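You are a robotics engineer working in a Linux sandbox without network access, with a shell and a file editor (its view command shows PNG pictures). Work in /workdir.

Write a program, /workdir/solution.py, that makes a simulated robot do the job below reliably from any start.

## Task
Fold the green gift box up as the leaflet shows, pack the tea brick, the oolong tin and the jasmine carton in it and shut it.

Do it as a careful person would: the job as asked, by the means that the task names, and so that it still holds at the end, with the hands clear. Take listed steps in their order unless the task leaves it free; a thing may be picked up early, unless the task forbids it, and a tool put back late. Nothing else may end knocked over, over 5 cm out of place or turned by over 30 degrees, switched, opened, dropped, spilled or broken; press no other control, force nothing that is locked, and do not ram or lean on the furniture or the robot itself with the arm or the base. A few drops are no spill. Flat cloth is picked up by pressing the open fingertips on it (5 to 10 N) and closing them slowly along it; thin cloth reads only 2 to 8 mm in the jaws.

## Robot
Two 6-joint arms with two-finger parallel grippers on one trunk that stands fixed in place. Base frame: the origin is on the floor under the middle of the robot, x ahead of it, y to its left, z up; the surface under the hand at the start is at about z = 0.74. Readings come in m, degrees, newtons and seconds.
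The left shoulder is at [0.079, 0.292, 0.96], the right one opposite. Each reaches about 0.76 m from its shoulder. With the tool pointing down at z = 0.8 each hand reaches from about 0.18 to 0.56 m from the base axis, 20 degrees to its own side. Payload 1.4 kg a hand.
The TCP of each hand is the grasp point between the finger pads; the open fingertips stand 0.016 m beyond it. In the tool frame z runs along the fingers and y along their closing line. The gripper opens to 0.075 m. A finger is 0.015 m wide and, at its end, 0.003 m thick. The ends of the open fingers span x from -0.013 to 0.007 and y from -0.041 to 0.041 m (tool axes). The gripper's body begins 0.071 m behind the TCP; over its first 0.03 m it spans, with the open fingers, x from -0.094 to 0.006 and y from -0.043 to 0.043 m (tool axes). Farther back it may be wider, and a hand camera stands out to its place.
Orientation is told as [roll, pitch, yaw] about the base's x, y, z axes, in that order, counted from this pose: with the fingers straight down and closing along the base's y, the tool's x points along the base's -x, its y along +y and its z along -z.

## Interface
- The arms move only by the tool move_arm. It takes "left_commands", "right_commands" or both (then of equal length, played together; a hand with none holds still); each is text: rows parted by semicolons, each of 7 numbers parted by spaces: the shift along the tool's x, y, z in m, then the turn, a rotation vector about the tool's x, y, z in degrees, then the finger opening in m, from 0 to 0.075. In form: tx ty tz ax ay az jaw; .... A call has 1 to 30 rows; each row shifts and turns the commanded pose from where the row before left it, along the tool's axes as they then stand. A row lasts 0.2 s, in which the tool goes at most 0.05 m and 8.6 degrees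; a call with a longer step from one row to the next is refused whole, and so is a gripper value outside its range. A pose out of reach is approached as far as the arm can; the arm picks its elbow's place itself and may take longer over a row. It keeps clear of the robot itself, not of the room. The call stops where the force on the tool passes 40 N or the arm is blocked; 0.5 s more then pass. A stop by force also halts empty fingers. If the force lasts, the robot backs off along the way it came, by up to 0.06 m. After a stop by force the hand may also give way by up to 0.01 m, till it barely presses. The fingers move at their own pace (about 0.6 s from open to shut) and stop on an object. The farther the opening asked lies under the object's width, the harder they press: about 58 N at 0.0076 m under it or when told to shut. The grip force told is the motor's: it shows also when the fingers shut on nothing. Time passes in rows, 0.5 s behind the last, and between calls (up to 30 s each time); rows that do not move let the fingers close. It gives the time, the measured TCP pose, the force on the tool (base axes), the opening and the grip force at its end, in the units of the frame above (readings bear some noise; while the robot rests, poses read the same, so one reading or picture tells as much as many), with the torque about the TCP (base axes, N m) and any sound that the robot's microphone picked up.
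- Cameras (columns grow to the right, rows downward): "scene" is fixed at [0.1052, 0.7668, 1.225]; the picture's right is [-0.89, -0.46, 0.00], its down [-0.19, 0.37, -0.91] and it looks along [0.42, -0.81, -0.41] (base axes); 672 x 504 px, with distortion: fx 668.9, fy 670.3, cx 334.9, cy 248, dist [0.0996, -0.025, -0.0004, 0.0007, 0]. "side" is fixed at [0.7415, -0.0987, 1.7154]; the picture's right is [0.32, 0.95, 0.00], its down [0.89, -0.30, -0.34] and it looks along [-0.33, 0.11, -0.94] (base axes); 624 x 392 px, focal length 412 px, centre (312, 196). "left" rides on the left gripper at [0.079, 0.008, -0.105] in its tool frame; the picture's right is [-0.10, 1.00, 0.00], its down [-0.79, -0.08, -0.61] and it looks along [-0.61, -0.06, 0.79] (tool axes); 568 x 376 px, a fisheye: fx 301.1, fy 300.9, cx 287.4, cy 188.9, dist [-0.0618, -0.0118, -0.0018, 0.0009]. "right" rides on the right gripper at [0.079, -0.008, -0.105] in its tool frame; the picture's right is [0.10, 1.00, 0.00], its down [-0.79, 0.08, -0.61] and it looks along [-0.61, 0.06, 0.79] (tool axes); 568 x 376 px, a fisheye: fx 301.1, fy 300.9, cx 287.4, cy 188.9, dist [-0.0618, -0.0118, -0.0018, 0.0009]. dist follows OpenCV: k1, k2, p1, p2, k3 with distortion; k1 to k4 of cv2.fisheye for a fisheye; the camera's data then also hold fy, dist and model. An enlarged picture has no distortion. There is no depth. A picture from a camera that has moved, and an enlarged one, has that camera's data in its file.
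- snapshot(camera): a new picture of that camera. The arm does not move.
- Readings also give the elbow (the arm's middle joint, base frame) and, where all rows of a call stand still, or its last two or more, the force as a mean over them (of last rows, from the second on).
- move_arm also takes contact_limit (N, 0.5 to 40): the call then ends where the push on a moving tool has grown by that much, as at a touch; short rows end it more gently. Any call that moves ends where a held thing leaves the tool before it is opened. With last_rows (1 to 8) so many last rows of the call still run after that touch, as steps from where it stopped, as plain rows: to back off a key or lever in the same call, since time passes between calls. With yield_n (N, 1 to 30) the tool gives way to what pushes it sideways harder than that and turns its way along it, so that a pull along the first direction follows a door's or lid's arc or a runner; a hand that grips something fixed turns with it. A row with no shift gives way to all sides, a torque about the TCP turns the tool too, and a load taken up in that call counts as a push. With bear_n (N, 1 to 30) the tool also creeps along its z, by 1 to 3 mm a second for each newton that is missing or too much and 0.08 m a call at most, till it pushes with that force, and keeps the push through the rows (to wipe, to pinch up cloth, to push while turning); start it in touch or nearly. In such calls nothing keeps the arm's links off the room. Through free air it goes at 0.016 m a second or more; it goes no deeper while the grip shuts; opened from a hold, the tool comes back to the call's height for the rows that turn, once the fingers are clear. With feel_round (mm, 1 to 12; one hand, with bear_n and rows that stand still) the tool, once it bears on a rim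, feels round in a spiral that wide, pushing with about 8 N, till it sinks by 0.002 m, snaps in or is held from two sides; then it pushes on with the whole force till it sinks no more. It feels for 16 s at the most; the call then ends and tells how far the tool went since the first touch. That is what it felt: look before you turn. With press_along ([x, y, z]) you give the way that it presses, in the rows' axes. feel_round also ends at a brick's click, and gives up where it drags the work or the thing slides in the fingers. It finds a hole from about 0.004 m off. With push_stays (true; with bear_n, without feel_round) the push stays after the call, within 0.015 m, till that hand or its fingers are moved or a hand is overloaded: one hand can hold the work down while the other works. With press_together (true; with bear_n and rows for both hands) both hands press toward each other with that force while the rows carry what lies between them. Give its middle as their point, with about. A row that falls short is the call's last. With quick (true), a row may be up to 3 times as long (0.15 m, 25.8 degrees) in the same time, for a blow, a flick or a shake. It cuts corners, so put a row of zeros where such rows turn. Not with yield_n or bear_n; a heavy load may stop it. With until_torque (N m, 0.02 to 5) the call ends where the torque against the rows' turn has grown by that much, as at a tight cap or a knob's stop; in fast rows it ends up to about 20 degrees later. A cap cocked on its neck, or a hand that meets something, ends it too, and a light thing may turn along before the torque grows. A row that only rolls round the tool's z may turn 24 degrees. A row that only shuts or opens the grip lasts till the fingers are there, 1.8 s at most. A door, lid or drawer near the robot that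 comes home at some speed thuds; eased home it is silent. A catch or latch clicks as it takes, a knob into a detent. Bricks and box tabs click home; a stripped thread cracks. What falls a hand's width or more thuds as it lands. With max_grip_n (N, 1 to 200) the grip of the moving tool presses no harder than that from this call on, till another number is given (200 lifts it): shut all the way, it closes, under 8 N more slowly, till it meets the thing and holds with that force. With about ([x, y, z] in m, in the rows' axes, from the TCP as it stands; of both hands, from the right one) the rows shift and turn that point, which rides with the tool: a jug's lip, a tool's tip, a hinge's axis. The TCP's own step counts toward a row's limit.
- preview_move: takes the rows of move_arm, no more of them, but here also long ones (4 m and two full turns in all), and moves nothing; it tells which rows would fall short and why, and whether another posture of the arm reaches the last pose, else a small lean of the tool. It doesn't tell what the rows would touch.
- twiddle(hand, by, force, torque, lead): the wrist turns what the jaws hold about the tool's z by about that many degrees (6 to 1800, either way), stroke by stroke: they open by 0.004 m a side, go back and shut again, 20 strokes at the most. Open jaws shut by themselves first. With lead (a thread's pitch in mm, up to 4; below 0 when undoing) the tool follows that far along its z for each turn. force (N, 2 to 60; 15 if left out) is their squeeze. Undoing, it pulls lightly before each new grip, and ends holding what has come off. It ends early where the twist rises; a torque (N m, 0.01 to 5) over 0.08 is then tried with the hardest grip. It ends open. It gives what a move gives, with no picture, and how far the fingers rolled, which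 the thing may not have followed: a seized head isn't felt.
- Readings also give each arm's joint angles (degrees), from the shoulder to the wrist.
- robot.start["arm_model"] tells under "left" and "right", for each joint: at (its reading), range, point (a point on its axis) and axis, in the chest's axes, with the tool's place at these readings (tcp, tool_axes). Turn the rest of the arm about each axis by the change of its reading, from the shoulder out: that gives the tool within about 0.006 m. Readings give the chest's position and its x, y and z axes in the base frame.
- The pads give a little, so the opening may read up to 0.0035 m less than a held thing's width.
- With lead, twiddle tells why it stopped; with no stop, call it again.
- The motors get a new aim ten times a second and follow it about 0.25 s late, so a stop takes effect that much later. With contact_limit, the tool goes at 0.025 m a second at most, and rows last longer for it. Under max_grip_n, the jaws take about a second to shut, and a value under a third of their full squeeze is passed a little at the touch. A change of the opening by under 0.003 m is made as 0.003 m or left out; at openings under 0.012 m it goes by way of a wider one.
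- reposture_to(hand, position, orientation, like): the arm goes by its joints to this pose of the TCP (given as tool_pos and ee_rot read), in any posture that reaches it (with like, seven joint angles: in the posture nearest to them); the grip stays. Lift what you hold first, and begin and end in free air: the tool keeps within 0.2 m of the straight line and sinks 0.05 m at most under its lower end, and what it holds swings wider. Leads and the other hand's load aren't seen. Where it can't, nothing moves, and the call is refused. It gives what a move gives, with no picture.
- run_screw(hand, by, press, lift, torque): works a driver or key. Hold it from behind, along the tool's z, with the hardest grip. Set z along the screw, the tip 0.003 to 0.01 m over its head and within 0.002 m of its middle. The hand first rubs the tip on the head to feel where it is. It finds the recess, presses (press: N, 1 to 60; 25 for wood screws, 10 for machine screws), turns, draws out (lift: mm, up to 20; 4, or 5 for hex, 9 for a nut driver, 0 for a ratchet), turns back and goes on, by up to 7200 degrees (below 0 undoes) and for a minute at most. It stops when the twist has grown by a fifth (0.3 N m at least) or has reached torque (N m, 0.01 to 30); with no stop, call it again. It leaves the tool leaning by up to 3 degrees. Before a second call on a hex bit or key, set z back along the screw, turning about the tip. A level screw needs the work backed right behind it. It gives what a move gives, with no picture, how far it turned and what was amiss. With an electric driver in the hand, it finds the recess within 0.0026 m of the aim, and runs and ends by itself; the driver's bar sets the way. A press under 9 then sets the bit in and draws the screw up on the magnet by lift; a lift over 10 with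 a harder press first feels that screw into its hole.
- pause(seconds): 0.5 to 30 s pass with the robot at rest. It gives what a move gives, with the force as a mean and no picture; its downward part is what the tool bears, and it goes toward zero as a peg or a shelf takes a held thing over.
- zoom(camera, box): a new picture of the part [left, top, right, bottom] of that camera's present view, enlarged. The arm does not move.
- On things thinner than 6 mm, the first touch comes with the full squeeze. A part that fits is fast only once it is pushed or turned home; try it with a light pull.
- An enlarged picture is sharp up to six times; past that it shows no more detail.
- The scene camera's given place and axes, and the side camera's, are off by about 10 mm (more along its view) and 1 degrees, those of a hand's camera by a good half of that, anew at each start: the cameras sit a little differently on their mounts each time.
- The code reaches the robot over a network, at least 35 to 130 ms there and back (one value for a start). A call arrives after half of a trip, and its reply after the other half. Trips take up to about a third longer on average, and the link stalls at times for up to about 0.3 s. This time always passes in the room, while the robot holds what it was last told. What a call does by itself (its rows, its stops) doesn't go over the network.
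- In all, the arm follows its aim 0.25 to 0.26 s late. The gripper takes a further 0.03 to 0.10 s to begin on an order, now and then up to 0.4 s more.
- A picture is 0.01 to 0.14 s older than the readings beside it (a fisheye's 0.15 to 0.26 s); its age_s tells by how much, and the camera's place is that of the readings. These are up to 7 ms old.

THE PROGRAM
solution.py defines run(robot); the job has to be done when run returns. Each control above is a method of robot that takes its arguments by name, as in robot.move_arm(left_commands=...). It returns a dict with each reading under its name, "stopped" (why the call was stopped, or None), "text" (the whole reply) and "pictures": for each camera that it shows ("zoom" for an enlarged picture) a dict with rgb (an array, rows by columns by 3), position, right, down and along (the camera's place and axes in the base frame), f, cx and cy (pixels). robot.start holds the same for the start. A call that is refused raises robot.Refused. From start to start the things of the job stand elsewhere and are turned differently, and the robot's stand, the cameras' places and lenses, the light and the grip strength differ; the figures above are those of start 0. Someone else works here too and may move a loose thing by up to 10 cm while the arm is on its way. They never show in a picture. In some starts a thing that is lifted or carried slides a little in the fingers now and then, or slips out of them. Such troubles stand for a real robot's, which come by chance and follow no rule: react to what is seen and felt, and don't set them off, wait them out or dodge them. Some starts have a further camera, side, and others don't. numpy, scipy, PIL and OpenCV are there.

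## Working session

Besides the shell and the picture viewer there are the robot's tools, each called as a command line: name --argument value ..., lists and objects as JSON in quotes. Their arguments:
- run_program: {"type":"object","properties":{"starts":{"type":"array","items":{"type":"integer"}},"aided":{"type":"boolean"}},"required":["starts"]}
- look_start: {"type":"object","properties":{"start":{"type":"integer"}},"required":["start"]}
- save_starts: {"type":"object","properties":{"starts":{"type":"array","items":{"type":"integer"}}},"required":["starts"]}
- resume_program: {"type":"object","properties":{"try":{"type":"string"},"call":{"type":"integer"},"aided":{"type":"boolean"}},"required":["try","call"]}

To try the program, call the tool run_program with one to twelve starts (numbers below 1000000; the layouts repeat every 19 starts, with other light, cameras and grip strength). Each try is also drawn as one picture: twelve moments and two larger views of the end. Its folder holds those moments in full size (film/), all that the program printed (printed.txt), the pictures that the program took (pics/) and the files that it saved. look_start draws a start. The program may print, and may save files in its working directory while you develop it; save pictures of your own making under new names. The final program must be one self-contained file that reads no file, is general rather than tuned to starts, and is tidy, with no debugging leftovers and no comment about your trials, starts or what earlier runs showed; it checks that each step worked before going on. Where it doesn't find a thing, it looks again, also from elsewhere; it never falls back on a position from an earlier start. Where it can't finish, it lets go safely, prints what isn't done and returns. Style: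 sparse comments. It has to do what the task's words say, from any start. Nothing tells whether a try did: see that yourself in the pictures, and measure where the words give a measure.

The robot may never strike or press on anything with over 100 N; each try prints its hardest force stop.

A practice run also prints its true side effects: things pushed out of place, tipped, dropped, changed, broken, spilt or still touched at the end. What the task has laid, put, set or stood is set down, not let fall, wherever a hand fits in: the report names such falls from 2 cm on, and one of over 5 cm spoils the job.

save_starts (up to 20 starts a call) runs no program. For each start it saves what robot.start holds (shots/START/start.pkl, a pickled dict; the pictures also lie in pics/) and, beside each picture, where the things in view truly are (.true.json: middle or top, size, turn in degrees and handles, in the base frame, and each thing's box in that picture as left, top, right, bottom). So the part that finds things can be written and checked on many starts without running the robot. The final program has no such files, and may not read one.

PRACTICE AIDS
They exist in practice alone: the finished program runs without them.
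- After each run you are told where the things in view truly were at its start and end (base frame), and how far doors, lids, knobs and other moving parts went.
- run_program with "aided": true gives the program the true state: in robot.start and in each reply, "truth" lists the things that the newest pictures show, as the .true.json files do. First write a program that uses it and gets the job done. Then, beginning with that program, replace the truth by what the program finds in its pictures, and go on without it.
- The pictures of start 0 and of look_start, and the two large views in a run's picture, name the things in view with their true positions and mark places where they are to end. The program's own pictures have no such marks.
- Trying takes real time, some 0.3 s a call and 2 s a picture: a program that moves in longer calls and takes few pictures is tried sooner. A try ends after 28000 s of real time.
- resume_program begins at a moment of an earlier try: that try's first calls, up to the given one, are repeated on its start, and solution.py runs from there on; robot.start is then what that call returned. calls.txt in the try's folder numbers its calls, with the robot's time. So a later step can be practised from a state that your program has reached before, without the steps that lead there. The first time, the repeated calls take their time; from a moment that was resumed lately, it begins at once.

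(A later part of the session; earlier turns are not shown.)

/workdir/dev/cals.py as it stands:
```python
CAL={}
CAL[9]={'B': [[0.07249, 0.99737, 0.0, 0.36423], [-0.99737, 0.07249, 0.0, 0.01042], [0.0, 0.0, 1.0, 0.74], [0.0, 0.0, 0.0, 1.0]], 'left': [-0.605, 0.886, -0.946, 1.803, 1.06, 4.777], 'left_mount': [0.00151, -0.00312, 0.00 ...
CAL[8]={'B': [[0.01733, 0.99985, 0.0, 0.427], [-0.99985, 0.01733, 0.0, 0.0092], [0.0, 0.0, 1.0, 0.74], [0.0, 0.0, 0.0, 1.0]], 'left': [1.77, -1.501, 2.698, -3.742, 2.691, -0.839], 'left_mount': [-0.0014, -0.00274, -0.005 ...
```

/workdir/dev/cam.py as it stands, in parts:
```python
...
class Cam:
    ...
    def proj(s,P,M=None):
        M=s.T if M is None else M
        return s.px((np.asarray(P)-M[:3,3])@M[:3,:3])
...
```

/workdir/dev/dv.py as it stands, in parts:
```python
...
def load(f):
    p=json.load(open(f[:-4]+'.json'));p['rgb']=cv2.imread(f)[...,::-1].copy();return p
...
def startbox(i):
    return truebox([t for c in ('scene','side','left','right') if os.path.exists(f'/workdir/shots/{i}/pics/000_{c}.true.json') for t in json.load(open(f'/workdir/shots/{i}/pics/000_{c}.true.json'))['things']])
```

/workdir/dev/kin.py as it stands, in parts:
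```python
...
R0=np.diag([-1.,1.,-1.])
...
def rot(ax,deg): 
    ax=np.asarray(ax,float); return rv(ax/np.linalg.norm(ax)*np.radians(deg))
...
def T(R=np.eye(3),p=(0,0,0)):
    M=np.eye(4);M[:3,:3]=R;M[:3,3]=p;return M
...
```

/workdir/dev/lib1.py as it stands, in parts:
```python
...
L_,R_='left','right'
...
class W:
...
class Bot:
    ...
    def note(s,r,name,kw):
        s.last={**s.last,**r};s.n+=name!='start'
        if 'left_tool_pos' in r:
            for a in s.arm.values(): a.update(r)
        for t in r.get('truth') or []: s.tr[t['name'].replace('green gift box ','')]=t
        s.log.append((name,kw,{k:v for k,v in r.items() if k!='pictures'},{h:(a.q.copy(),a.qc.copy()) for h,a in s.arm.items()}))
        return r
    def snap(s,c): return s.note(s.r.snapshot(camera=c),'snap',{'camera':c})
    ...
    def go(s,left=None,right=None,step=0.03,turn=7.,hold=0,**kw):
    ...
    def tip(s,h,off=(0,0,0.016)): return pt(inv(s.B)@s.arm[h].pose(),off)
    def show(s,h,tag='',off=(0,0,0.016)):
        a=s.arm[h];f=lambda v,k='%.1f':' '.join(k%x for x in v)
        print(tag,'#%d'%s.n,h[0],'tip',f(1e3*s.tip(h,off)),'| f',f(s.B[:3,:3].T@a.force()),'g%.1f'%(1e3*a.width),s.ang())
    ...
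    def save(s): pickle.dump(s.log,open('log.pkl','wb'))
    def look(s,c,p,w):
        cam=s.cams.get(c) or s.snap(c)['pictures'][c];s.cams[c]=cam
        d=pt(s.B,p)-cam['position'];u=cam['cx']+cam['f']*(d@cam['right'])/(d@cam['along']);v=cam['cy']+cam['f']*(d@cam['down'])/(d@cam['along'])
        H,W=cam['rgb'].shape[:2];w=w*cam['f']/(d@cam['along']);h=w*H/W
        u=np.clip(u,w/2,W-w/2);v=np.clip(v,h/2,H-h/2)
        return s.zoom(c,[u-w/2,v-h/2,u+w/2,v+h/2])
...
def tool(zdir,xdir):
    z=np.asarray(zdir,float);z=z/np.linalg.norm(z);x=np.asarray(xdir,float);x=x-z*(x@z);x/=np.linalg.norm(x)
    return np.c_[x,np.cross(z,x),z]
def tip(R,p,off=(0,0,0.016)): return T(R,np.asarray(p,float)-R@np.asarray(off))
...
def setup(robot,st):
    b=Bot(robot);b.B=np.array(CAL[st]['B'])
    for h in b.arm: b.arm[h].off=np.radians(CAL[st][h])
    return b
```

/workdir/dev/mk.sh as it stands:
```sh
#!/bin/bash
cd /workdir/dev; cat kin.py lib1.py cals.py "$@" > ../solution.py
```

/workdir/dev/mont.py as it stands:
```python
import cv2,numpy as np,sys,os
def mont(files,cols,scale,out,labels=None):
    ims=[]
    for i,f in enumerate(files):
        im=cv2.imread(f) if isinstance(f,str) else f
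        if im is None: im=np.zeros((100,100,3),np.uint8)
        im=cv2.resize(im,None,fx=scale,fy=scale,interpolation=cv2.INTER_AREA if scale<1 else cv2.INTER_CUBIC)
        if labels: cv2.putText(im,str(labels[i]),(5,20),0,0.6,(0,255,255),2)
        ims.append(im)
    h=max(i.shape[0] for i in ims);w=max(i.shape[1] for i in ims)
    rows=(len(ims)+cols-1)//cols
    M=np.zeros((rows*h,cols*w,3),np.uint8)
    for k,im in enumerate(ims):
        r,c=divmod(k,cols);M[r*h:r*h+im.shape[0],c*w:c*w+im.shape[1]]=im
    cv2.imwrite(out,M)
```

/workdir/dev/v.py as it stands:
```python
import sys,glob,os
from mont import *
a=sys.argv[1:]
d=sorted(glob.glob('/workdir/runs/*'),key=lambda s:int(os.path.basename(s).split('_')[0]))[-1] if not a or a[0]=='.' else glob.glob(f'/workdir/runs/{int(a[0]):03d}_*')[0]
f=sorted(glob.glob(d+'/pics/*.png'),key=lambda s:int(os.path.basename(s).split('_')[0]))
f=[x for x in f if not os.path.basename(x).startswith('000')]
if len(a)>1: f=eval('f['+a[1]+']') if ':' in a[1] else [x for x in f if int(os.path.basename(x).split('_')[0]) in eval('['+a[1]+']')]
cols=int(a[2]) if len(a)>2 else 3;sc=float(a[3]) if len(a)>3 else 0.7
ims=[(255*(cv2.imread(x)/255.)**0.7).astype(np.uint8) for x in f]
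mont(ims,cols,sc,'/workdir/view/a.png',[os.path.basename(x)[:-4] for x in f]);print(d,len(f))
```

run_program --starts '[8]' --aided true

```text
start 8: the program ran to its end; ended at 89 s after 41 calls; force stops 0; side effects: gift box is still touched; picture: runs/014_start8/film.png
truly, at the start (base frame, m): green gift box middle [0.427, 0.009, 0.741], turned -89.0 degrees; tea brick middle [0.618, 0.309, 0.75], turned -127.0 degrees; green gift box inside top [0.431, 0.009, 0.743], turned -89.0 degrees; oolong tin middle [0.34, 0.336, 0.751], turned 2.0 degrees; jasmine carton middle [0.609, -0.303, 0.751], turned -91.0 degrees; green gift box left inner wall middle [0.424, 0.196, 0.741], turned to 0.0 degrees (shut 90.0, open 0.0); green gift box left front ear middle [0.343, 0.121, 0.741], turned to -0.0 degrees (shut 90.0, open 0.0); green gift box left wall top middle [0.424, 0.164, 0.741], turned to 0.0 degrees (shut 90.0, open 0.0); green gift box left outer wall middle [0.425, 0.132, 0.741], turned to -0.0 degrees (shut 90.0, open 0.0); green gift box right front ear middle [0.347, -0.106, 0.741], turned to -0.0 degrees (shut 90.0, open 0.0); green gift box right outer wall middle [0.429, -0.113, 0.741], turned to -0.0 degrees (shut 90.0, open 0.0); green gift box right wall top middle [0.43, -0.146, 0.741], turned to 0.0 degrees (shut 90.0, open 0.0); green gift box front wall middle [0.344, 0.008, 0.741], turned to 0.0 degrees (shut 90.0, open 0.0); green gift box right inner wall middle [0.43, -0.177, 0.741], turned to 0.0 degrees (shut 90.0, open 0.0); green gift box left back ear middle [0.507, 0.124, 0.741], turned to 0.0 degrees (shut 90.0, open 0.0); green gift box right back ear middle [0.511, -0.103, 0.741], turned to 0.0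 degrees (shut 90.0, open 0.0)
truly, at the end (base frame, m): green gift box middle [0.428, 0.014, 0.741], turned -89.0 degrees; tea brick middle [0.618, 0.309, 0.75], turned -127.0 degrees; green gift box inside top [0.432, 0.014, 0.743], turned -89.0 degrees; oolong tin middle [0.34, 0.336, 0.751], turned 2.0 degrees; jasmine carton middle [0.609, -0.303, 0.751], turned -91.0 degrees; green gift box left outer wall middle [0.425, 0.137, 0.742], turned to 0.7 degrees (shut 90.0, open 0.0); green gift box right outer wall middle [0.43, -0.108, 0.742], turned to 0.6 degrees (shut 90.0, open 0.0); green gift box right inner wall middle [0.431, -0.159, 0.767], turned to 58.8 degrees (shut 90.0, open 0.0); green gift box right wall top middle [0.431, -0.14, 0.742], turned to -0.6 degrees (shut 90.0, open 0.0); green gift box left front ear middle [0.344, 0.126, 0.742], turned to 0.0 degrees (shut 90.0, open 0.0); green gift box left wall top middle [0.424, 0.169, 0.742], turned to 0.0 degrees (shut 90.0, open 0.0); green gift box front wall middle [0.345, 0.013, 0.742], turned to 0.3 degrees (shut 90.0, open 0.0); green gift box left back ear middle [0.507, 0.13, 0.742], turned to 0.0 degrees (shut 90.0, open 0.0); green gift box right front ear middle [0.349, -0.101, 0.742], turned to 0.1 degrees (shut 90.0, open 0.0); green gift box right back ear middle [0.512, -0.097, 0.742], turned to 0.0 degrees (shut 90.0, open 0.0); green gift box back wall middle [0.511, 0.016, 0.742], turned to 0.1 degrees (shut 90.0, open 0.0)
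truly, parts that move: green gift box left inner wall turns from 90 (shut) to 0 (open) degrees: 0 at the start, 0 to 0 on the way, -0 at the end; green gift box left front ear turns from 90 (shut) to 0 (open) degrees: -0 at the start, -0 to -0 on the way, 0 at the end; green gift box left wall top turns from 90 (shut) to 0 (open) degrees: 0 at the start, 0 to 0 on the way, 0 at the end; green gift box left outer wall turns from 90 (shut) to 0 (open) degrees: -0 at the start, -0 to 0.8 on the way, 0.7 at the end; green gift box right front ear turns from 90 (shut) to 0 (open) degrees: -0 at the start, -0 to 0.1 on the way, 0.1 at the end; green gift box right outer wall turns from 90 (shut) to 0 (open) degrees: -0 at the start, -0.1 to 4.2 on the way, 0.6 at the end; green gift box right wall top turns from 90 (shut) to 0 (open) degrees: 0 at the start, -0.7 to 11.9 on the way, -0.6 at the end; green gift box front wall turns from 90 (shut) to 0 (open) degrees: 0 at the start, 0 to 0.3 on the way, 0.3 at the end
 #8 r tip 206.4 -1.1 13.6 | f -5.0 0.3 1.6 g75.0 RIW=3 ROW=4 RWT=3
0.02 #9 r tip 205.6 -1.2 19.1 | f -5.0 0.3 1.4 g75.0 RIW=5 ROW=4 RWT=5
out #10 r tip 223.1 0.5 19.2 | f 0.1 0.1 0.4 g75.0 RIW=1
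 #11 r tip 223.9 0.1 0.8 | f -1.1 0.1 -2.2 g75.0 RIW=1
0.205 #12 r tip 208.3 1.0 1.3 | f -2.8 0.1 -2.4 g75.0 RIW=1
0.19 #13 r tip 206.7 1.5 0.9 | f -5.9 0.2 -4.4 g75.0 
0.17 #14 r tip 205.7 1.5 0.4 | f -10.5 0.6 -6.6 g75.0 
0.15 #15 r tip 204.8 1.8 0.1 | f -14.8 0.9 -8.6 g75.0 
0.15 #17 r tip 204.1 1.8 0.2 | f -16.7 0.9 -9.6 g75.0 
15 #18 r tip 204.1 1.9 0.8 | f -14.6 0.6 -3.3 g75.0 
30 #19 r tip 203.8 2.0 1.0 | f -13.7 0.2 1.2 g75.0 
45 #20 r tip 198.2 3.0 10.6 | f -14.1 -0.1 1.3 g75.0 BOX -5 1 1 y0 t0 LOW=1 RIW=5 RWT=5
20 #21 r tip 199.5 2.8 2.0 | f -14.1 0.2 -1.1 g75.0 BOX -5 1 1 y0 t0 LOW=1 RIW=1 RWT=1
45 #22 r tip 198.1 3.1 10.8 | f -14.0 -0.0 1.1 g75.0 BOX -6 1 1 y0 t0 LOW=1 RIW=5 RWT=5
60 #23 r tip 193.1 3.2 25.7 | f -16.1 0.2 -2.5 g75.0 BOX -6 1 1 y0 t0 LOW=1 RIW=14 RWT=12
75 #24 r tip 179.3 3.7 42.5 | f -17.4 0.3 -7.0 g75.0 BOX -6 1 1 y0 t0 LOW=1 RIW=47 RWT=4
90 #25 r tip 101.6 -0.0 46.6 | f -2.1 -0.1 -0.6 g75.0 BOX -6 1 1 y0 t0 LOW=1 RIW=65 ROW=1 RWT=-1
75 #27 r tip 105.0 0.6 46.3 | f -0.3 -0.0 -0.2 g75.0 BOX -6 1 1 y0 t0 LOW=1 RIW=59 ROW=1 RWT=-1
60 #28 r tip 115.3 1.8 42.1 | f -0.4 -0.1 -0.3 g75.0 BOX -6 1 1 y0 t0 LOW=1 RIW=59 ROW=1 RWT=-1
45 #29 r tip 125.1 1.1 35.0 | f -0.6 -0.1 -0.5 g75.0 BOX -6 1 1 y0 t0 LOW=1 RIW=59 ROW=1 RWT=-1
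30 #30 r tip 131.8 0.8 24.8 | f -0.5 -0.0 -0.2 g75.0 BOX -6 1 1 y0 t0 LOW=1 RIW=59 ROW=1 RWT=-1
60 #31 r tip 118.5 -1.3 34.5 | f 0.7 -0.1 1.6 g75.0 BOX -6 1 1 y0 t0 LOW=1 RIW=59 ROW=1 RWT=-1
90 #32 r tip 95.0 -2.7 42.0 | f 1.0 0.1 1.2 g75.0 BOX -6 1 1 y0 t0 LOW=1 RIW=59 ROW=1 RWT=-1
105 #33 r tip 83.8 -3.3 44.3 | f 0.3 0.1 0.1 g75.0 BOX -6 1 1 y0 t0 LOW=1 RIW=59 ROW=1 RWT=-1
120 #34 r tip 72.1 -1.5 42.4 | f -0.1 -0.0 -0.4 g75.0 BOX -6 1 1 y0 t0 LOW=1 RIW=59 ROW=1 RWT=-1
100 #36 r tip 85.2 -0.2 43.3 | f 0.8 -0.0 1.2 g75.0 BOX -6 1 1 y0 t0 LOW=1 RIW=59 ROW=1 RWT=-1
80 #37 r tip 101.3 0.5 42.7 | f 0.8 -0.1 1.1 g75.0 BOX -6 1 1 y0 t0 LOW=1 RIW=59 ROW=1 RWT=-1
60 #38 r tip 116.0 1.4 38.6 | f 0.2 -0.0 0.6 g75.0 BOX -6 1 1 y0 t0 LOW=1 RIW=59 ROW=1 RWT=-1
40 #39 r tip 127.3 1.4 31.9 | f -0.7 0.1 -0.5 g75.0 BOX -6 1 1 y0 t0 LOW=1 RIW=59 ROW=1 RWT=-1
 #40 r tip 127.7 1.0 31.4 | f -0.7 0.1 -0.4 g75.0 BOX -6 1 1 y0 t0 LOW=1 RIW=59 ROW=1 RWT=-1
 #41 r tip 127.9 0.7 31.0 | f -0.6 0.2 -0.4 g75.0 BOX -5 1 1 y0 t0 LOW=1 RIW=59 ROW=1 RWT=-1
```

```bash
cd /workdir/dev; cat rect.py; cat > t1.py <<'E'
from dv import *
names=set()
for i in range(19):
    B=startbox(i);th={}
    for c in ('scene','side','left','right'):
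        f=f'/workdir/shots/{i}/pics/000_{c}.true.json'
        if os.path.exists(f):
            for t in json.load(open(f))['things']: th[t['name']]=t;names.add(t['name'])
    yaw=np.degrees(np.arctan2(B[1,0],B[0,0]))
    print(i,B[:2,3].round(3),'%.0f'%((yaw+90+180)%360-180),'|',' '.join('%s %s'%(n[:3],np.round(th[n]['centre'][:2],2)) for n in ('tea brick','oolong tin','jasmine carton') if n in th))
print([n for n in names if 'gift' not in n])
E
python3 t1.py
```

```text
from dv import *
from scipy.optimize import least_squares
B=startbox(9);F=pics(6,'zoom')[:5];C=[Cam(load(f)) for f in F]
print(load(F[1]).keys(),C[1].c,C[1].f)
s=0.00025;xs=np.arange(-0.24,0.24,s);ys=np.arange(0.29,-0.13,-s)
G=np.stack(np.meshgrid(xs,ys),-1);P=np.concatenate([G,np.full_like(G[...,:1],0.003)],-1)@B[:3,:3].T+B[:3,3]
out=np.zeros(P.shape,np.uint8)
for c in C:
    uv=c.proj(P).astype(np.float32);ok=(uv[...,0]>1)&(uv[...,1]>1)&(uv[...,0]<c.w-2)&(uv[...,1]<c.h-2)
    out[ok]=cv2.remap(c.rgb,uv[...,0]-0.5,uv[...,1]-0.5,cv2.INTER_CUBIC)[ok]
out=np.clip((out.astype(float)-60)*2.2,0,255).astype(np.uint8)
cv2.imwrite('../view/rect.png',out[...,::-1])
0 [0.4   0.003] -56 | tea [0.49 0.31] ool [0.44 0.22] jas [ 0.36 -0.28]
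1 [ 0.416 -0.169] -95 | tea [0.42 0.2 ] ool [0.4  0.28] jas [ 0.46 -0.5 ]
2 [0.314 0.013] -25 | tea [0.27 0.4 ] ool [0.3  0.26] jas [ 0.43 -0.25]
3 [ 0.275 -0.103] 3 | tea [0.5 0.2] ool [0.39 0.18] jas [ 0.39 -0.37]
4 [0.373 0.059] -67 | tea [0.24 0.31] ool [0.36 0.47] jas [ 0.26 -0.3 ]
5 [0.446 0.052] 17 | tea [0.38 0.36] ool [0.6  0.38] jas [ 0.43 -0.24]
6 [ 0.408 -0.1  ] -111 | tea [0.31 0.18] ool [0.49 0.21] jas [ 0.47 -0.43]
7 [0.433 0.088] 44 | tea [0.29 0.39] ool [0.52 0.42] jas [ 0.51 -0.27]
8 [0.427 0.009] 1 | tea [0.62 0.31] ool [0.34 0.34] jas [ 0.61 -0.3 ]
9 [0.364 0.01 ] 4 | tea [0.35 0.38] ool [0.49 0.23] jas [ 0.32 -0.3 ]
10 [ 0.323 -0.007] 7 | tea [0.54 0.24] ool [0.28 0.28] jas [ 0.23 -0.26]
11 [ 0.332 -0.009] 26 | tea [0.44 0.24] ool [0.32 0.44] jas [ 0.37 -0.31]
12 [ 0.44  -0.048] -14 | tea [0.54 0.26] ool [0.65 0.22] jas [ 0.55 -0.3 ]
13 [0.313 0.107] 17 | tea [0.4  0.36] ool [0.37 0.45] jas [ 0.34 -0.18]
14 [0.296 0.092] -26 | tea [0.46 0.31] ool [0.36 0.35] jas [ 0.31 -0.16]
15 [ 0.35  -0.077] 26 | tea [0.38 0.29] ool [0.5  0.22] jas [ 0.28 -0.49]
16 [0.438 0.034] 25 | tea [0.37 0.32] ool [0.62 0.28] jas [ 0.48 -0.37]
17 [0.358 0.034] -35 | tea [0.28 0.35] ool [0.38 0.38] jas [ 0.33 -0.22]
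18 [ 0.481 -0.115] -2 | tea [0.68 0.08] ool [0.5  0.24] jas [ 0.42 -0.41]
['oolong tin', 'jasmine carton', 'tea brick', 'red lantern pane']
```

```bash
cd /workdir/dev; cat > t2.py <<'E'
from dv import *
ims=[]
s=0.0035;xs=np.arange(1.0,0.0,-s);ys=np.arange(0.65,-0.65,-s)
for i in range(19):
    c=Cam(load(f'/workdir/shots/{i}/pics/000_side.png'))
    Yg,Xg=np.meshgrid(ys,xs);P=np.stack([Xg,Yg,np.full_like(Xg,0.74)],-1)
    uv=c.proj(P).astype(np.float32);im=cv2.remap(c.rgb,uv[...,0]-.5,uv[...,1]-.5,cv2.INTER_LINEAR)[...,::-1].copy()
    im=(255*(im/255.)**0.7).astype(np.uint8)
    for x in np.arange(0.2,1,0.2): cv2.line(im,(0,int((1-x)/s)),(im.shape[1],int((1-x)/s)),(255,255,0),1)
    for y in (-0.4,-0.2,0,0.2,0.4): cv2.line(im,(int((0.65-y)/s),0),(int((0.65-y)/s),im.shape[0]),(255,255,0),1)
    ims.append(im)
mont(ims,5,1,'../view/maps.png',[str(i) for i in range(19)])
E
python3 t2.py
```

```text
(no output)
```

View /workdir/view/maps.png

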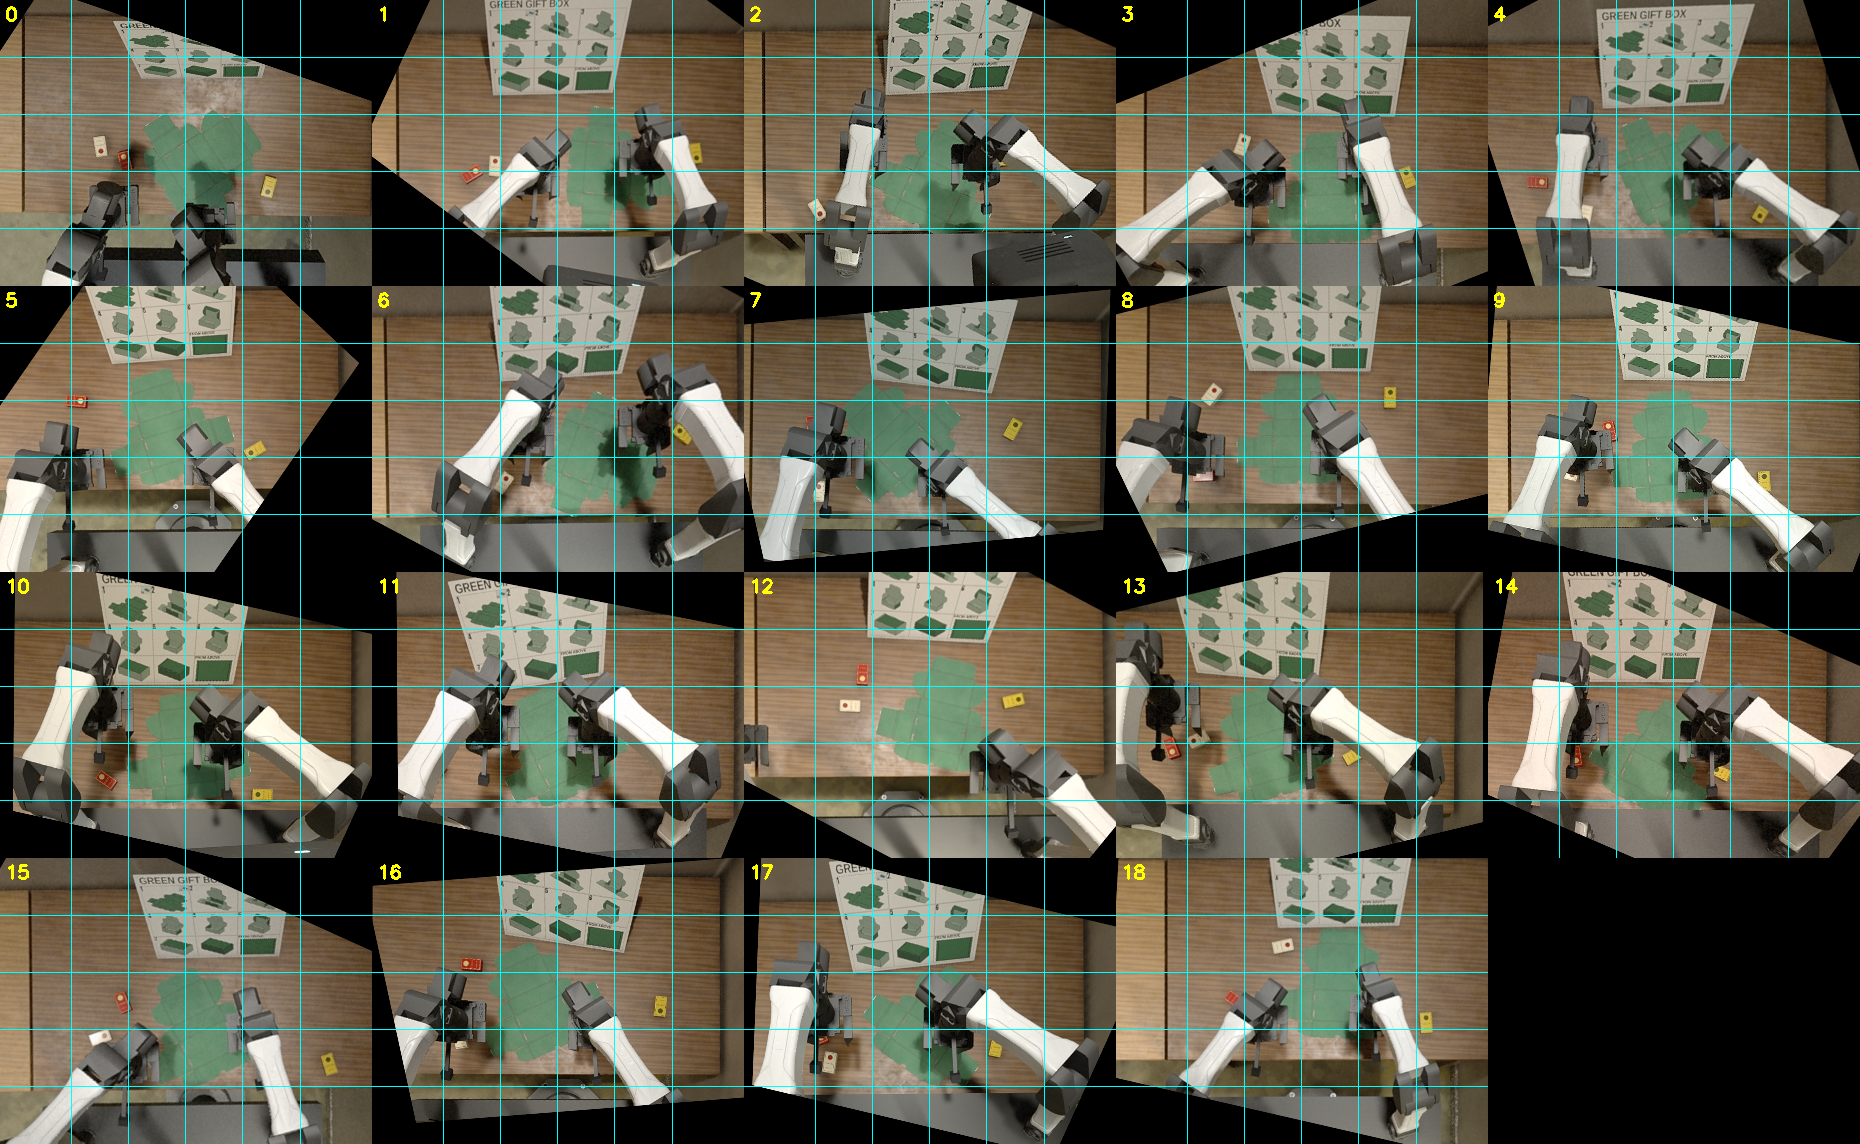

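```bash
cd /workdir
cat > dev/e11.py <<'E'
def run(robot):
    b=setup(robot,8)
    RL=tool([0.8,-0.2,-1],[-1,0,0]);hp=[-0.03,0.03,0.003];x=0.03
    def RR(tilt): t=np.radians(tilt);return tool([-0.0,np.sin(t),-np.cos(t)],[1,0,0])
    R=RR(20);sg=-np.sign(R[1,1]);o=(0,sg*0.0375,0.016)
    b.go(left=W(tip(RL,[-0.03,0.03,0.1]),jaw=0.0),right=W(tip(R,[x,-0.12,0.06],o),jaw=0.075))
    b.go(left=[tip(RL,[-0.03,0.03,0.015]),tip(RL,hp),W(tip(RL,hp),[0,0,-28])],step=0.01);b.show(L_)
    b.snap('scene')
    b.go(right=[tip(R,[x,-0.122,0.02],o),W(tip(R,[x,-0.12,0.0],o),[0,0,-4],at=o),W(tip(R,[x,-0.1115,0.0],o),[0,4,-4],at=o)],step=0.008);b.show(R_,'',o)
    b.go(left=W(tip(RL,hp),[0,-5,-28]),right=W(tip(R,[x,-0.1115,0.0],o),[0,14,-4],at=o),step=0.008);b.show(R_,'',o)
    def at(a,tilt=20,r=0.0575,fr=0,ft=0):
        t=np.radians(a);e=np.array([0,-np.cos(t),np.sin(t)]);n=np.array([0,np.sin(t),np.cos(t)])
        return W(tip(RR(tilt),np.array([x,-0.054,0.0015])+r*e-0.0007*n,o),-fr*e+ft*n,at=o)
    for a,fr,ft in ((0,14,0),(0,14,2),(4,14,2),(8,14,2),(12,14,2),(16,13,2),(22,12,2),(30,12,2),(40,10,2),(50,10,2),(60,8,2)):
        b.go(right=at(a,fr=fr,ft=ft),step=0.004);b.show(R_,a,o)
    b.go(left=W(tip(RL,hp),[0,0,-20]),right=at(60),step=0.01);b.show(R_,a,o)
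    b.go(right=at(60,r=0.075),step=0.01);b.show(R_,a,o)
    b.go(left=[tip(RL,[-0.03,0.03,0.03]),tip(RL,[-0.2,0.03,0.12])])
    b.look('scene',[0,-0.03,0.02],0.35)
    def g(a,r=0.042,jaw=None,f=0):
        t=np.radians(a);e=np.array([0,-np.cos(t),np.sin(t)])
        return W(T(tool(-e,[1,0,0]),np.array([x,-0.054,0.0015])+r*e),[0,0,-f],jaw=jaw,at=(0,0,0))
    a0=b.tr['front wall']['now']
    if a0<25: return
    b.go(right=[g(a0,0.09,0.05),g(a0)]);b.show(R_,'at')
    for a1 in (60,75,90,100,110,120,'wait',70,50,110):
        a0=b.tr['front wall']['now']
        b.go(right=g(a0),step=0.01);b.go(right=g(a0,jaw=0),hold=3,max_grip_n=30)
        if a1=='wait': a1=120;w=1
        else: w=0
        b.go(right=[g(a,f=3) for a in np.linspace(a0,a1,5)[1:]],step=0.01);b.show(R_,a1)
        if w: b.note(robot.pause(seconds=30),'pause',{});b.show(R_,'held')
        b.go(right=g(a1,jaw=0.06),hold=3);b.show(R_,'  free')
    b.look('scene',[0,-0.03,0.02],0.35)
    b.note(robot.pause(seconds=30),'pause',{});b.show(R_)
    b.save()
E
dev/mk.sh e11.py
```

```text
(no output)
```

run_program --starts '[8]' --aided true

```text
start 8: the program ran to its end; ended at 31 s after 20 calls; force stops 0; side effects: none; picture: runs/015_start8/film.png
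truly, at the start (base frame, m): green gift box middle [0.427, 0.009, 0.741], turned -89.0 degrees; tea brick middle [0.618, 0.309, 0.75], turned -127.0 degrees; green gift box inside top [0.431, 0.009, 0.743], turned -89.0 degrees; oolong tin middle [0.34, 0.336, 0.751], turned 2.0 degrees; jasmine carton middle [0.609, -0.303, 0.751], turned -91.0 degrees; green gift box left inner wall middle [0.424, 0.196, 0.741], turned to 0.0 degrees (shut 90.0, open 0.0); green gift box left front ear middle [0.343, 0.121, 0.741], turned to -0.0 degrees (shut 90.0, open 0.0); green gift box left wall top middle [0.424, 0.164, 0.741], turned to 0.0 degrees (shut 90.0, open 0.0); green gift box left outer wall middle [0.425, 0.132, 0.741], turned to -0.0 degrees (shut 90.0, open 0.0); green gift box right front ear middle [0.347, -0.106, 0.741], turned to -0.0 degrees (shut 90.0, open 0.0); green gift box right outer wall middle [0.429, -0.113, 0.741], turned to -0.0 degrees (shut 90.0, open 0.0); green gift box right wall top middle [0.43, -0.146, 0.741], turned to 0.0 degrees (shut 90.0, open 0.0); green gift box front wall middle [0.344, 0.008, 0.741], turned to 0.0 degrees (shut 90.0, open 0.0); green gift box right inner wall middle [0.43, -0.177, 0.741], turned to 0.0 degrees (shut 90.0, open 0.0); green gift box left back ear middle [0.507, 0.124, 0.741], turned to 0.0 degrees (shut 90.0, open 0.0); green gift box right back ear middle [0.511, -0.103, 0.741], turned to 0.0 degrees (shut 90.0, open 0.0)
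truly, at the end (base frame, m): green gift box middle [0.434, 0.007, 0.741], turned -84.0 degrees; tea brick middle [0.618, 0.309, 0.75], turned -127.0 degrees; green gift box inside top [0.438, 0.008, 0.743], turned -84.0 degrees; oolong tin middle [0.34, 0.336, 0.751], turned 2.0 degrees; jasmine carton middle [0.609, -0.303, 0.751], turned -91.0 degrees; green gift box front wall middle [0.351, -0.001, 0.742], turned to 0.0 degrees (shut 90.0, open 0.0); green gift box right front ear middle [0.364, -0.114, 0.742], turned to 0.0 degrees (shut 90.0, open 0.0); green gift box left inner wall middle [0.416, 0.193, 0.742], turned to -0.0 degrees (shut 90.0, open 0.0); green gift box left wall top middle [0.419, 0.161, 0.742], turned to -0.0 degrees (shut 90.0, open 0.0); green gift box right outer wall middle [0.446, -0.115, 0.742], turned to 0.7 degrees (shut 90.0, open 0.0); green gift box left outer wall middle [0.422, 0.129, 0.742], turned to 0.0 degrees (shut 90.0, open 0.0); green gift box left front ear middle [0.342, 0.113, 0.742], turned to 0.0 degrees (shut 90.0, open 0.0); green gift box left back ear middle [0.504, 0.128, 0.742], turned to 0.0 degrees (shut 90.0, open 0.0); green gift box right wall top middle [0.449, -0.147, 0.742], turned to -0.1 degrees (shut 90.0, open 0.0); green gift box back wall middle [0.517, 0.015, 0.742], turned to 0.2 degrees (shut 90.0, open 0.0); green gift box right back ear middle [0.526, -0.098, 0.742], turned to 0.0 degrees (shut 90.0, open 0.0)
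truly, parts that move: green gift box left inner wall turns from 90 (shut) to 0 (open) degrees: 0 at the start, 0 to 0 on the way, -0 at the end; green gift box left front ear turns from 90 (shut) to 0 (open) degrees: -0 at the start, -0 to -0 on the way, 0 at the end; green gift box left wall top turns from 90 (shut) to 0 (open) degrees: 0 at the start, 0 to 0 on the way, -0 at the end; green gift box left outer wall turns from 90 (shut) to 0 (open) degrees: -0 at the start, -0 to -0 on the way, 0 at the end; green gift box right front ear turns from 90 (shut) to 0 (open) degrees: -0 at the start, -0 to -0 on the way, 0 at the end; green gift box right outer wall turns from 90 (shut) to 0 (open) degrees: -0 at the start, -0 to 1 on the way, 0.7 at the end; green gift box right wall top turns from 90 (shut) to 0 (open) degrees: 0 at the start, -0.1 to 0 on the way, -0.1 at the end; green gift box front wall turns from 90 (shut) to 0 (open) degrees: 0 at the start, 0 to 7.6 on the way, 0 at the end
 #2 l tip -36.1 28.3 -0.8 | f 0.7 -1.7 -26.7 g0.0 
 #4 r tip 29.9 -106.7 1.0 | f 0.1 3.6 -3.4 g75.0 
 #5 r tip 32.8 -100.3 0.8 | f -0.2 12.7 -2.1 g75.0 BOX 1 3 1 y2 t0 ROW=1
0 #6 r tip 35.8 -97.6 2.9 | f -1.0 11.6 1.2 g75.0 BOX 1 6 1 y3 t0 FW=1 ROW=1
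0 #7 r tip 37.6 -94.9 5.6 | f -1.3 11.2 2.1 g75.0 BOX 2 7 1 y4 t0 FW=3 ROW=1
4 #8 r tip 38.1 -95.2 6.3 | f -1.6 10.8 2.5 g75.0 BOX 2 8 1 y4 t0 FW=4 ROW=1
8 #9 r tip 37.9 -94.9 7.2 | f -1.5 10.1 3.0 g75.0 BOX 2 8 1 y4 t0 FW=5 ROW=1
12 #10 r tip 38.1 -94.5 9.4 | f -1.6 9.9 2.8 g75.0 BOX 2 8 1 y4 t0 FW=8 ROW=1
16 #11 r tip 11.9 -39.4 42.5 | f 0.5 1.1 0.5 g75.0 BOX 2 8 1 y4 t0 ROW=1
22 #12 r tip 16.1 -41.5 42.6 | f -0.0 -0.4 0.7 g75.0 BOX 2 8 1 y4 t0 ROW=1
30 #13 r tip 18.8 -43.3 42.6 | f -0.2 -0.8 1.0 g75.0 BOX 2 8 1 y4 t0 ROW=1
40 #14 r tip 21.7 -53.1 42.2 | f -0.1 -1.0 1.0 g75.0 BOX 2 8 1 y4 t0 ROW=1
50 #15 r tip 24.1 -54.3 44.2 | f 0.1 -0.6 0.6 g75.0 BOX 2 8 1 y4 t0 ROW=1
60 #16 r tip 26.2 -58.5 47.1 | f 0.1 -0.4 -0.1 g75.0 BOX 2 8 1 y4 t0 ROW=1
60 #17 r tip 32.0 -82.6 47.8 | f -0.3 -0.9 1.5 g75.0 BOX 2 8 1 y4 t0 ROW=1
60 #18 r tip 30.4 -90.3 63.5 | f -0.1 -0.8 1.4 g75.0 BOX 2 8 1 y4 t0 ROW=1
```

```bash
cd /workdir/dev; cat e3.py cal3.py; python3 - <<'E'
import pickle,numpy as np
np.set_printoptions(suppress=True,precision=4,linewidth=200)
S=pickle.load(open('/workdir/shots/8/start.pkl','rb'))
for h in ('left','right'):
    for k,v in S['arm_model'][h].items(): print(h,k,v)
print(S['text'][:1500])
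E
python3 cal2.py 6 | tail -32
```

```text
def run(robot):
    b=Bot(robot);B=b.B=boxT(b)
    P=lambda p,e:T(rpy2R(e),p)
    park={'left':P([0.3,0.42,1.0],[0,0,0]),'right':P([0.3,-0.42,1.0],[0,0,0])}
    b.go(**park)
    for c in ():
        zoomat(b,c,pt(B,[0,0.07,0]),0.75)
        for p in ([-0.11,-0.03,0],[0.11,-0.03,0],[-0.07,0.17,0],[0.07,0.17,0]): zoomat(b,c,pt(B,p),0.32)
    rng=np.random.default_rng(1)
    for h,sg in (('left',1),('right',-1)):
        ch=Chain(robot.start['arm_model'][h],np.array([0,0,0.96]));n=0
        while n<12:
            p=pt(B,[rng.uniform(-0.15,0.15),rng.uniform(-0.12,0.15),rng.uniform(0.06,0.2)])
            R=rot(X,rng.uniform(-45,15)*sg)@rot(Y,rng.uniform(-30,30))@rot(Z,rng.uniform(-130,70)*sg)@R0
            M=tip(R,p);q,e=ch.ik(M)
            cam=M@[0.079,0,-0.105,1];al=R@[-0.61,0,0.79];d=pt(B,[0,0.05,0])-cam[:3]
            if e>1e-4 or (np.minimum(q-ch.rng[:,0],ch.rng[:,1]-q)<0.1).any() or cam[0]<0.22 or al@d/np.linalg.norm(d)<0.75 or cam[2]<0.84 or np.degrees(q[3])>70: continue
            r=robot.preview_move(**{h+'_commands':' '.join(str(v) for v in np.r_[(inv(b.cmd[h])@M)[:3,3],np.degrees(logR(b.cmd[h][:3,:3].T@R)),0.075])})
            
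            if 'short' in r['text'] and 'would meet' in r['text']: print(r['text'][:200]);continue
            b.go(**{h:M},hold=1,**{'jl' if h=='left' else 'jr':0.075 if n%3 else 0.0});b.snap(h);n+=1
        b.go(**{h:park[h]})
    b.save()
from dv import *
from scipy.optimize import least_squares
run=int(sys.argv[1]);D=pickle.load(open(f'cal_{run}.pkl','rb'));L=pickle.load(open(rundir(run)+'/log.pkl','rb'));S=L[0][2]
st=int(rundir(run).split('start')[1]);K=[0,1,3,4,5,6];o={'B':startbox(st%19).round(5).tolist()}
for h in D:
    ch=Chain(S['arm_model'][h],np.array([0,0,0.96]));d=[x for x in D[h] if x['n']>200]
    Q=np.array([ch.ik(T(rpy2R(x['r'][h+'_ee_rot']),x['r'][h+'_tool_pos']),np.radians(np.array(x['r'][h+'_joint angles'])[K]))[0] for x in d])
    mounts=[inv(ch.fk(q))@x['nom'] for q,x in zip(Q,d)]
    def res(x):
        e=[inv(dd['M'])@ch.fk(q+x[:6])@mt@T(rv(x[9:]),x[6:9]) for q,dd,mt in zip(Q,d,mounts)]
        return np.r_[np.ravel([np.r_[a[:3,3]/0.0007,logR(a[:3,:3])/0.003] for a in e]),x[:6]/0.05,x[6:9]/[.004,.004,.012],x[9:]/0.008]
    s=least_squares(res,np.zeros(12),loss='soft_l1');o[h]=np.degrees(s.x[:6]).round(3).tolist();o[h+'_mount']=s.x[6:].round(5).tolist();print(h,len(d),s.cost,o[h],s.x[6:9]*1e3,np.degrees(s.x[9:]))
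open('cals.py','a').write(f'CAL[{st}]={o}\n')
left at [12.44, 8.77, 0.0, 101.59, 70.65, 90.56, 12.55]
left range [[-148.0, 173.0], [-88.0, 118.0], [0.0, 0.0], [2.0, 175.0], [-88.0, 88.0], [2.0, 178.0], [-118.0, 118.0]]
left point [[0.06, 0.3, -0.0409], [0.0795, 0.2957, 0.0], [0.0795, 0.2957, 0.0], [0.1188, 0.287, 0.2609], [0.3635, 0.233, 0.2319], [0.4008, 0.2248, 0.1573], [0.3617, 0.2338, 0.1227]]
left axis [[0.0, 0.0, -1.0], [0.2154, 0.9765, 0.0], [0.0, 0.0, 0.0], [0.2154, 0.9765, 0.0], [0.2154, 0.9765, 0.0], [0.9764, -0.2153, -0.0175], [0.015, -0.0133, 0.9998]]
left slides [False, False, False, False, False, False, False]
left tcp [0.3158, 0.2355, -0.0077]
left tool_axes [[-0.9999, -0.002, 0.0149], [-0.0018, 0.9999, 0.0133], [-0.015, 0.0133, -0.9998]]
right at [31.44, 16.71, 0.0, 80.19, 83.21, 89.61, 31.17]
right range [[-148.0, 173.0], [-88.0, 118.0], [0.0, 0.0], [2.0, 175.0], [-88.0, 88.0], [2.0, 178.0], [-118.0, 118.0]]
right point [[0.06, -0.3, -0.0409], [0.0771, -0.2895, 0.0], [0.0771, -0.2895, 0.0], [0.1418, -0.25, 0.2529], [0.3555, -0.1193, 0.283], [0.3891, -0.0988, 0.2089], [0.3552, -0.1193, 0.1737]]
right axis [[0.0, 0.0, 1.0], [-0.5216, 0.8532, 0.0], [0.0, 0.0, 0.0], [-0.5216, 0.8532, 0.0], [-0.5216, 0.8532, 0.0], [-0.8532, -0.5216, 0.0019], [-0.0052, 0.0048, -1.0]]
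right slides [False, False, False, False, False, False, False]
right tcp [0.3105, -0.1189, 0.0429]
right tool_axes [[-1.0, -0.0047, 0.0051], [-0.0047, 1.0, 0.0048], [-0.0052, 0.0048, -1.0]]
clock: 0.0
left_tool_pos: [0.316, 0.2352, 0.9523]
left_ee_rot: [0.8, 0.9, 0.1]
left_contact_force: [-0.5, 0.0, 1.1]
left_wrist_torque: [0.02, 0.02, -0.02]
left_grip_width: 0.075
left_finger_force: 0.1
left_joint angles: [12.4, 8.8, 0.0, 101.6, 70.6, 90.6, 12.6]
left_elbow: [0.119, 0.2871, 1.221]
right_tool_pos: [0.3105, -0.1191, 1.003]
right_ee_rot: [0.3, 0.3, 0.2]
right_contact_force: [0.5, 0.2, 0.1]
right_wrist_torque: [0.05, -0.01, 0.02]
right_grip_width: 0.075
right_finger_force: 0.0
right_joint angles: [31.4, 16.7, 0.0, 80.2, 83.2, 89.6, 31.2]
right_elbow: [0.1422, -0.2501, 1.213]
chest position: [0.0002, -0.0002, 0.96]
chest axes: [[1.0, -0.0004, 0.0], [0.0004, 1.0, 0.0], [0.0, 0.0, 1.0]]
left [] cost 140 rms [1.24 1.64 0.73 0.15 0.21 0.13]
   off [-0.12  0.14  0.06  1.37  1.32  5.  ] mount [ 1.  -2.6  1.9] [ 0.11  0.01 -0.58]
left ['g'] cost 107 rms [0.8  1.43 0.77 0.13 0.11 0.13]
left ['dir'] cost 88 rms [1.01 1.05 0.59 0.16 0.18 0.1 ]
left ['sg'] cost 121 rms [0.99 1.55 0.77 0.14 0.13 0.13]
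left ['gain'] cost 83 rms [0.94 0.88 0.74 0.13 0.11 0.14]
left ['g', 'dir'] cost 66 rms [0.59 0.91 0.64 0.13 0.09 0.1 ]
left ['g', 'dir', 'sg'] cost 63 rms [0.55 0.89 0.65 0.11 0.07 0.09]
left ['g', 'dir', 'sg', 'gain'] cost 56 rms [0.51 0.77 0.59 0.11 0.07 0.1 ]
   off [ 0.01  1.34 -1.45  1.37  1.38  5.22] mount [ 1.3 -2.5  2. ] [ 0.16 -0.07 -0.55]
    g [ 0.   -0.16  0.34  0.13 -0.24 -0.02]
    dir [-0.14 -0.07 -0.05 -0.03 -0.03 -0.06]
    sg [-0.    0.48 -0.52  0.11  0.2  -0.41]
    gain [-0.44  1.11 -0.16 -0.19  0.21 -0.01]
left ['g', 'dir', 'sg', 'gain', 'sq'] cost 54 rms [0.48 0.75 0.59 0.11 0.08 0.11]
ik vs reading [0.0635 0.1407 0.2089 0.1491 0.1001 0.1237]
[0.0002 0.0003 0.0002] [ 0.0781 -0.0077 -0.1029] [ 0.0963  0.9954 -0.0004 -0.7871  0.0759 -0.6121 -0.6092  0.0593  0.7908]
right [] cost 92 rms [1.03 1.21 0.61 0.12 0.16 0.16]
   off [ 0.2   0.05  0.13 -0.28  1.33  2.89] mount [  1.    0.7 -15.2] [0.32 0.25 0.38]
right ['g'] cost 80 rms [0.88 1.06 0.57 0.13 0.12 0.16]
right ['dir'] cost 62 rms [0.9  0.8  0.62 0.12 0.14 0.11]
right ['sg'] cost 80 rms [0.88 1.1  0.62 0.12 0.11 0.15]
right ['gain'] cost 69 rms [0.88 0.77 0.64 0.12 0.13 0.15]
right ['g', 'dir'] cost 55 rms [0.7  0.7  0.59 0.12 0.12 0.11]
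right ['g', 'dir', 'sg'] cost 49 rms [0.62 0.66 0.58 0.1  0.09 0.1 ]
right ['g', 'dir', 'sg', 'gain'] cost 42 rms [0.59 0.54 0.55 0.1  0.09 0.1 ]
   off [ 0.23  1.24 -0.45 -0.7   1.33  2.97] mount [  0.8   1.4 -15.9] [0.33 0.23 0.37]
    g [-0.   -0.18  0.21 -0.2  -0.33  0.  ]
    dir [-0.14 -0.01 -0.05 -0.06 -0.07 -0.06]
    sg [ 0.    0.45 -0.16  0.25  0.06  0.15]
    gain [-0.05  0.87 -0.41 -0.23  0.02  0.05]
right ['g', 'dir', 'sg', 'gain', 'sq'] cost 39 rms [0.52 0.46 0.54 0.09 0.08 0.1 ]
```

```bash
cd /workdir; cat > dev/e12.py <<'E'
def run(robot):
    b=setup(robot,8);b.B=np.eye(4)
    b.go(right=W(T(R0,[0.3,-0.45,1.0])))
    sc=robot.start['pictures']['scene'];d=np.array(sc['along']);az=np.degrees(np.arctan2(d[1],d[0]));print(sc['position'],d,az)
    for yaw,jaw in ((az+90,0.075),(az+45,0.0),(az,0.075),(az,0.0)):
        b.go(left=W(T(rot(Z,yaw)@R0,[0.38,0.15,0.9]),jaw=jaw),hold=4)
        b.look('scene',[0.40,0.15,1.0],0.42)
    b.save()
E
dev/mk.sh e12.py
```

```text
(no output)
```

run_program --starts '[8]'

```text
start 8: the program ran to its end; ended at 13 s after 9 calls; force stops 0; side effects: none; picture: runs/016_start8/film.png
truly, at the start (base frame, m): green gift box middle [0.427, 0.009, 0.741], turned -89.0 degrees; tea brick middle [0.618, 0.309, 0.75], turned -127.0 degrees; green gift box inside top [0.431, 0.009, 0.743], turned -89.0 degrees; oolong tin middle [0.34, 0.336, 0.751], turned 2.0 degrees; jasmine carton middle [0.609, -0.303, 0.751], turned -91.0 degrees; green gift box left inner wall middle [0.424, 0.196, 0.741], turned to 0.0 degrees (shut 90.0, open 0.0); green gift box left front ear middle [0.343, 0.121, 0.741], turned to -0.0 degrees (shut 90.0, open 0.0); green gift box left wall top middle [0.424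, 0.164, 0.741], turned to 0.0 degrees (shut 90.0, open 0.0); green gift box left outer wall middle [0.425, 0.132, 0.741], turned to -0.0 degrees (shut 90.0, open 0.0); green gift box right front ear middle [0.347, -0.106, 0.741], turned to -0.0 degrees (shut 90.0, open 0.0); green gift box right outer wall middle [0.429, -0.113, 0.741], turned to -0.0 degrees (shut 90.0, open 0.0); green gift box right wall top middle [0.43, -0.146, 0.741], turned to 0.0 degrees (shut 90.0, open 0.0); green gift box front wall middle [0.344, 0.008, 0.741], turned to 0.0 degrees (shut 90.0, open 0.0); green gift box right inner wall middle [0.43, -0.177, 0.741], turned to 0.0 degrees (shut 90.0, open 0.0); green gift box left back ear middle [0.507, 0.124, 0.741], turned to 0.0 degrees (shut 90.0, open 0.0); green gift box right back ear middle [0.511, -0.103, 0.741], turned to 0.0 degrees (shut 90.0, open 0.0)
truly, at the end (base frame, m): green gift box middle [0.427, 0.009, 0.741], turned -89.0 degrees; tea brick middle [0.618, 0.309, 0.75], turned -127.0 degrees; green gift box inside top [0.431, 0.009, 0.743], turned -89.0 degrees; oolong tin middle [0.34, 0.336, 0.751], turned 2.0 degrees; jasmine carton middle [0.609, -0.303, 0.751], turned -91.0 degrees; green gift box left front ear middle [0.343, 0.121, 0.741], turned to -0.0 degrees (shut 90.0, open 0.0); green gift box left wall top middle [0.424, 0.164, 0.741], turned to 0.0 degrees (shut 90.0, open 0.0); green gift box left outer wall middle [0.425, 0.132, 0.741], turned to -0.0 degrees (shut 90.0, open 0.0); green gift box left inner wall middle [0.424, 0.196, 0.741], turned to 0.0 degrees (shut 90.0, open 0.0); green gift box left back ear middle [0.507, 0.124, 0.741], turned to 0.0 degrees (shut 90.0, open 0.0); green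 gift box front wall middle [0.344, 0.008, 0.741], turned to 0.0 degrees (shut 90.0, open 0.0); green gift box back wall middle [0.51, 0.011, 0.741], turned to -0.0 degrees (shut 90.0, open 0.0); green gift box left lid wing middle [0.59, 0.115, 0.741], turned to 0.0 degrees (shut 90.0, open 0.0); green gift box lid middle [0.591, 0.012, 0.741], turned to -0.0 degrees (shut 90.0, open 0.0); green gift box right front ear middle [0.347, -0.106, 0.741], turned to -0.0 degrees (shut 90.0, open 0.0); green gift box right outer wall middle [0.429, -0.113, 0.741], turned to -0.0 degrees (shut 90.0, open 0.0)
truly, parts that move: green gift box left inner wall turns from 90 (shut) to 0 (open) degrees: 0 at the start, 0 to 0 on the way, 0 at the end; green gift box left front ear turns from 90 (shut) to 0 (open) degrees: -0 at the start, -0 to -0 on the way, -0 at the end; green gift box left wall top turns from 90 (shut) to 0 (open) degrees: 0 at the start, 0 to 0 on the way, 0 at the end; green gift box left outer wall turns from 90 (shut) to 0 (open) degrees: -0 at the start, -0 to -0 on the way, -0 at the end; green gift box right front ear turns from 90 (shut) to 0 (open) degrees: -0 at the start, -0 to -0 on the way, -0 at the end; green gift box right outer wall turns from 90 (shut) to 0 (open) degrees: -0 at the start, -0 to -0 on the way, -0 at the end; green gift box right wall top turns from 90 (shut) to 0 (open) degrees: 0 at the start, 0 to 0 on the way, 0 at the end; green gift box front wall turns from 90 (shut) to 0 (open) degrees: 0 at the start, 0 to 0 on the way, 0 at the end
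[0.2885 0.8425 1.11  ] [ 0.2099 -0.9204 -0.3298] -77.15322945547125
```

```bash
cd /workdir/dev; python3 v.py . 0:4 2 1.3
```

```text
/workdir/runs/016_start8 4
```

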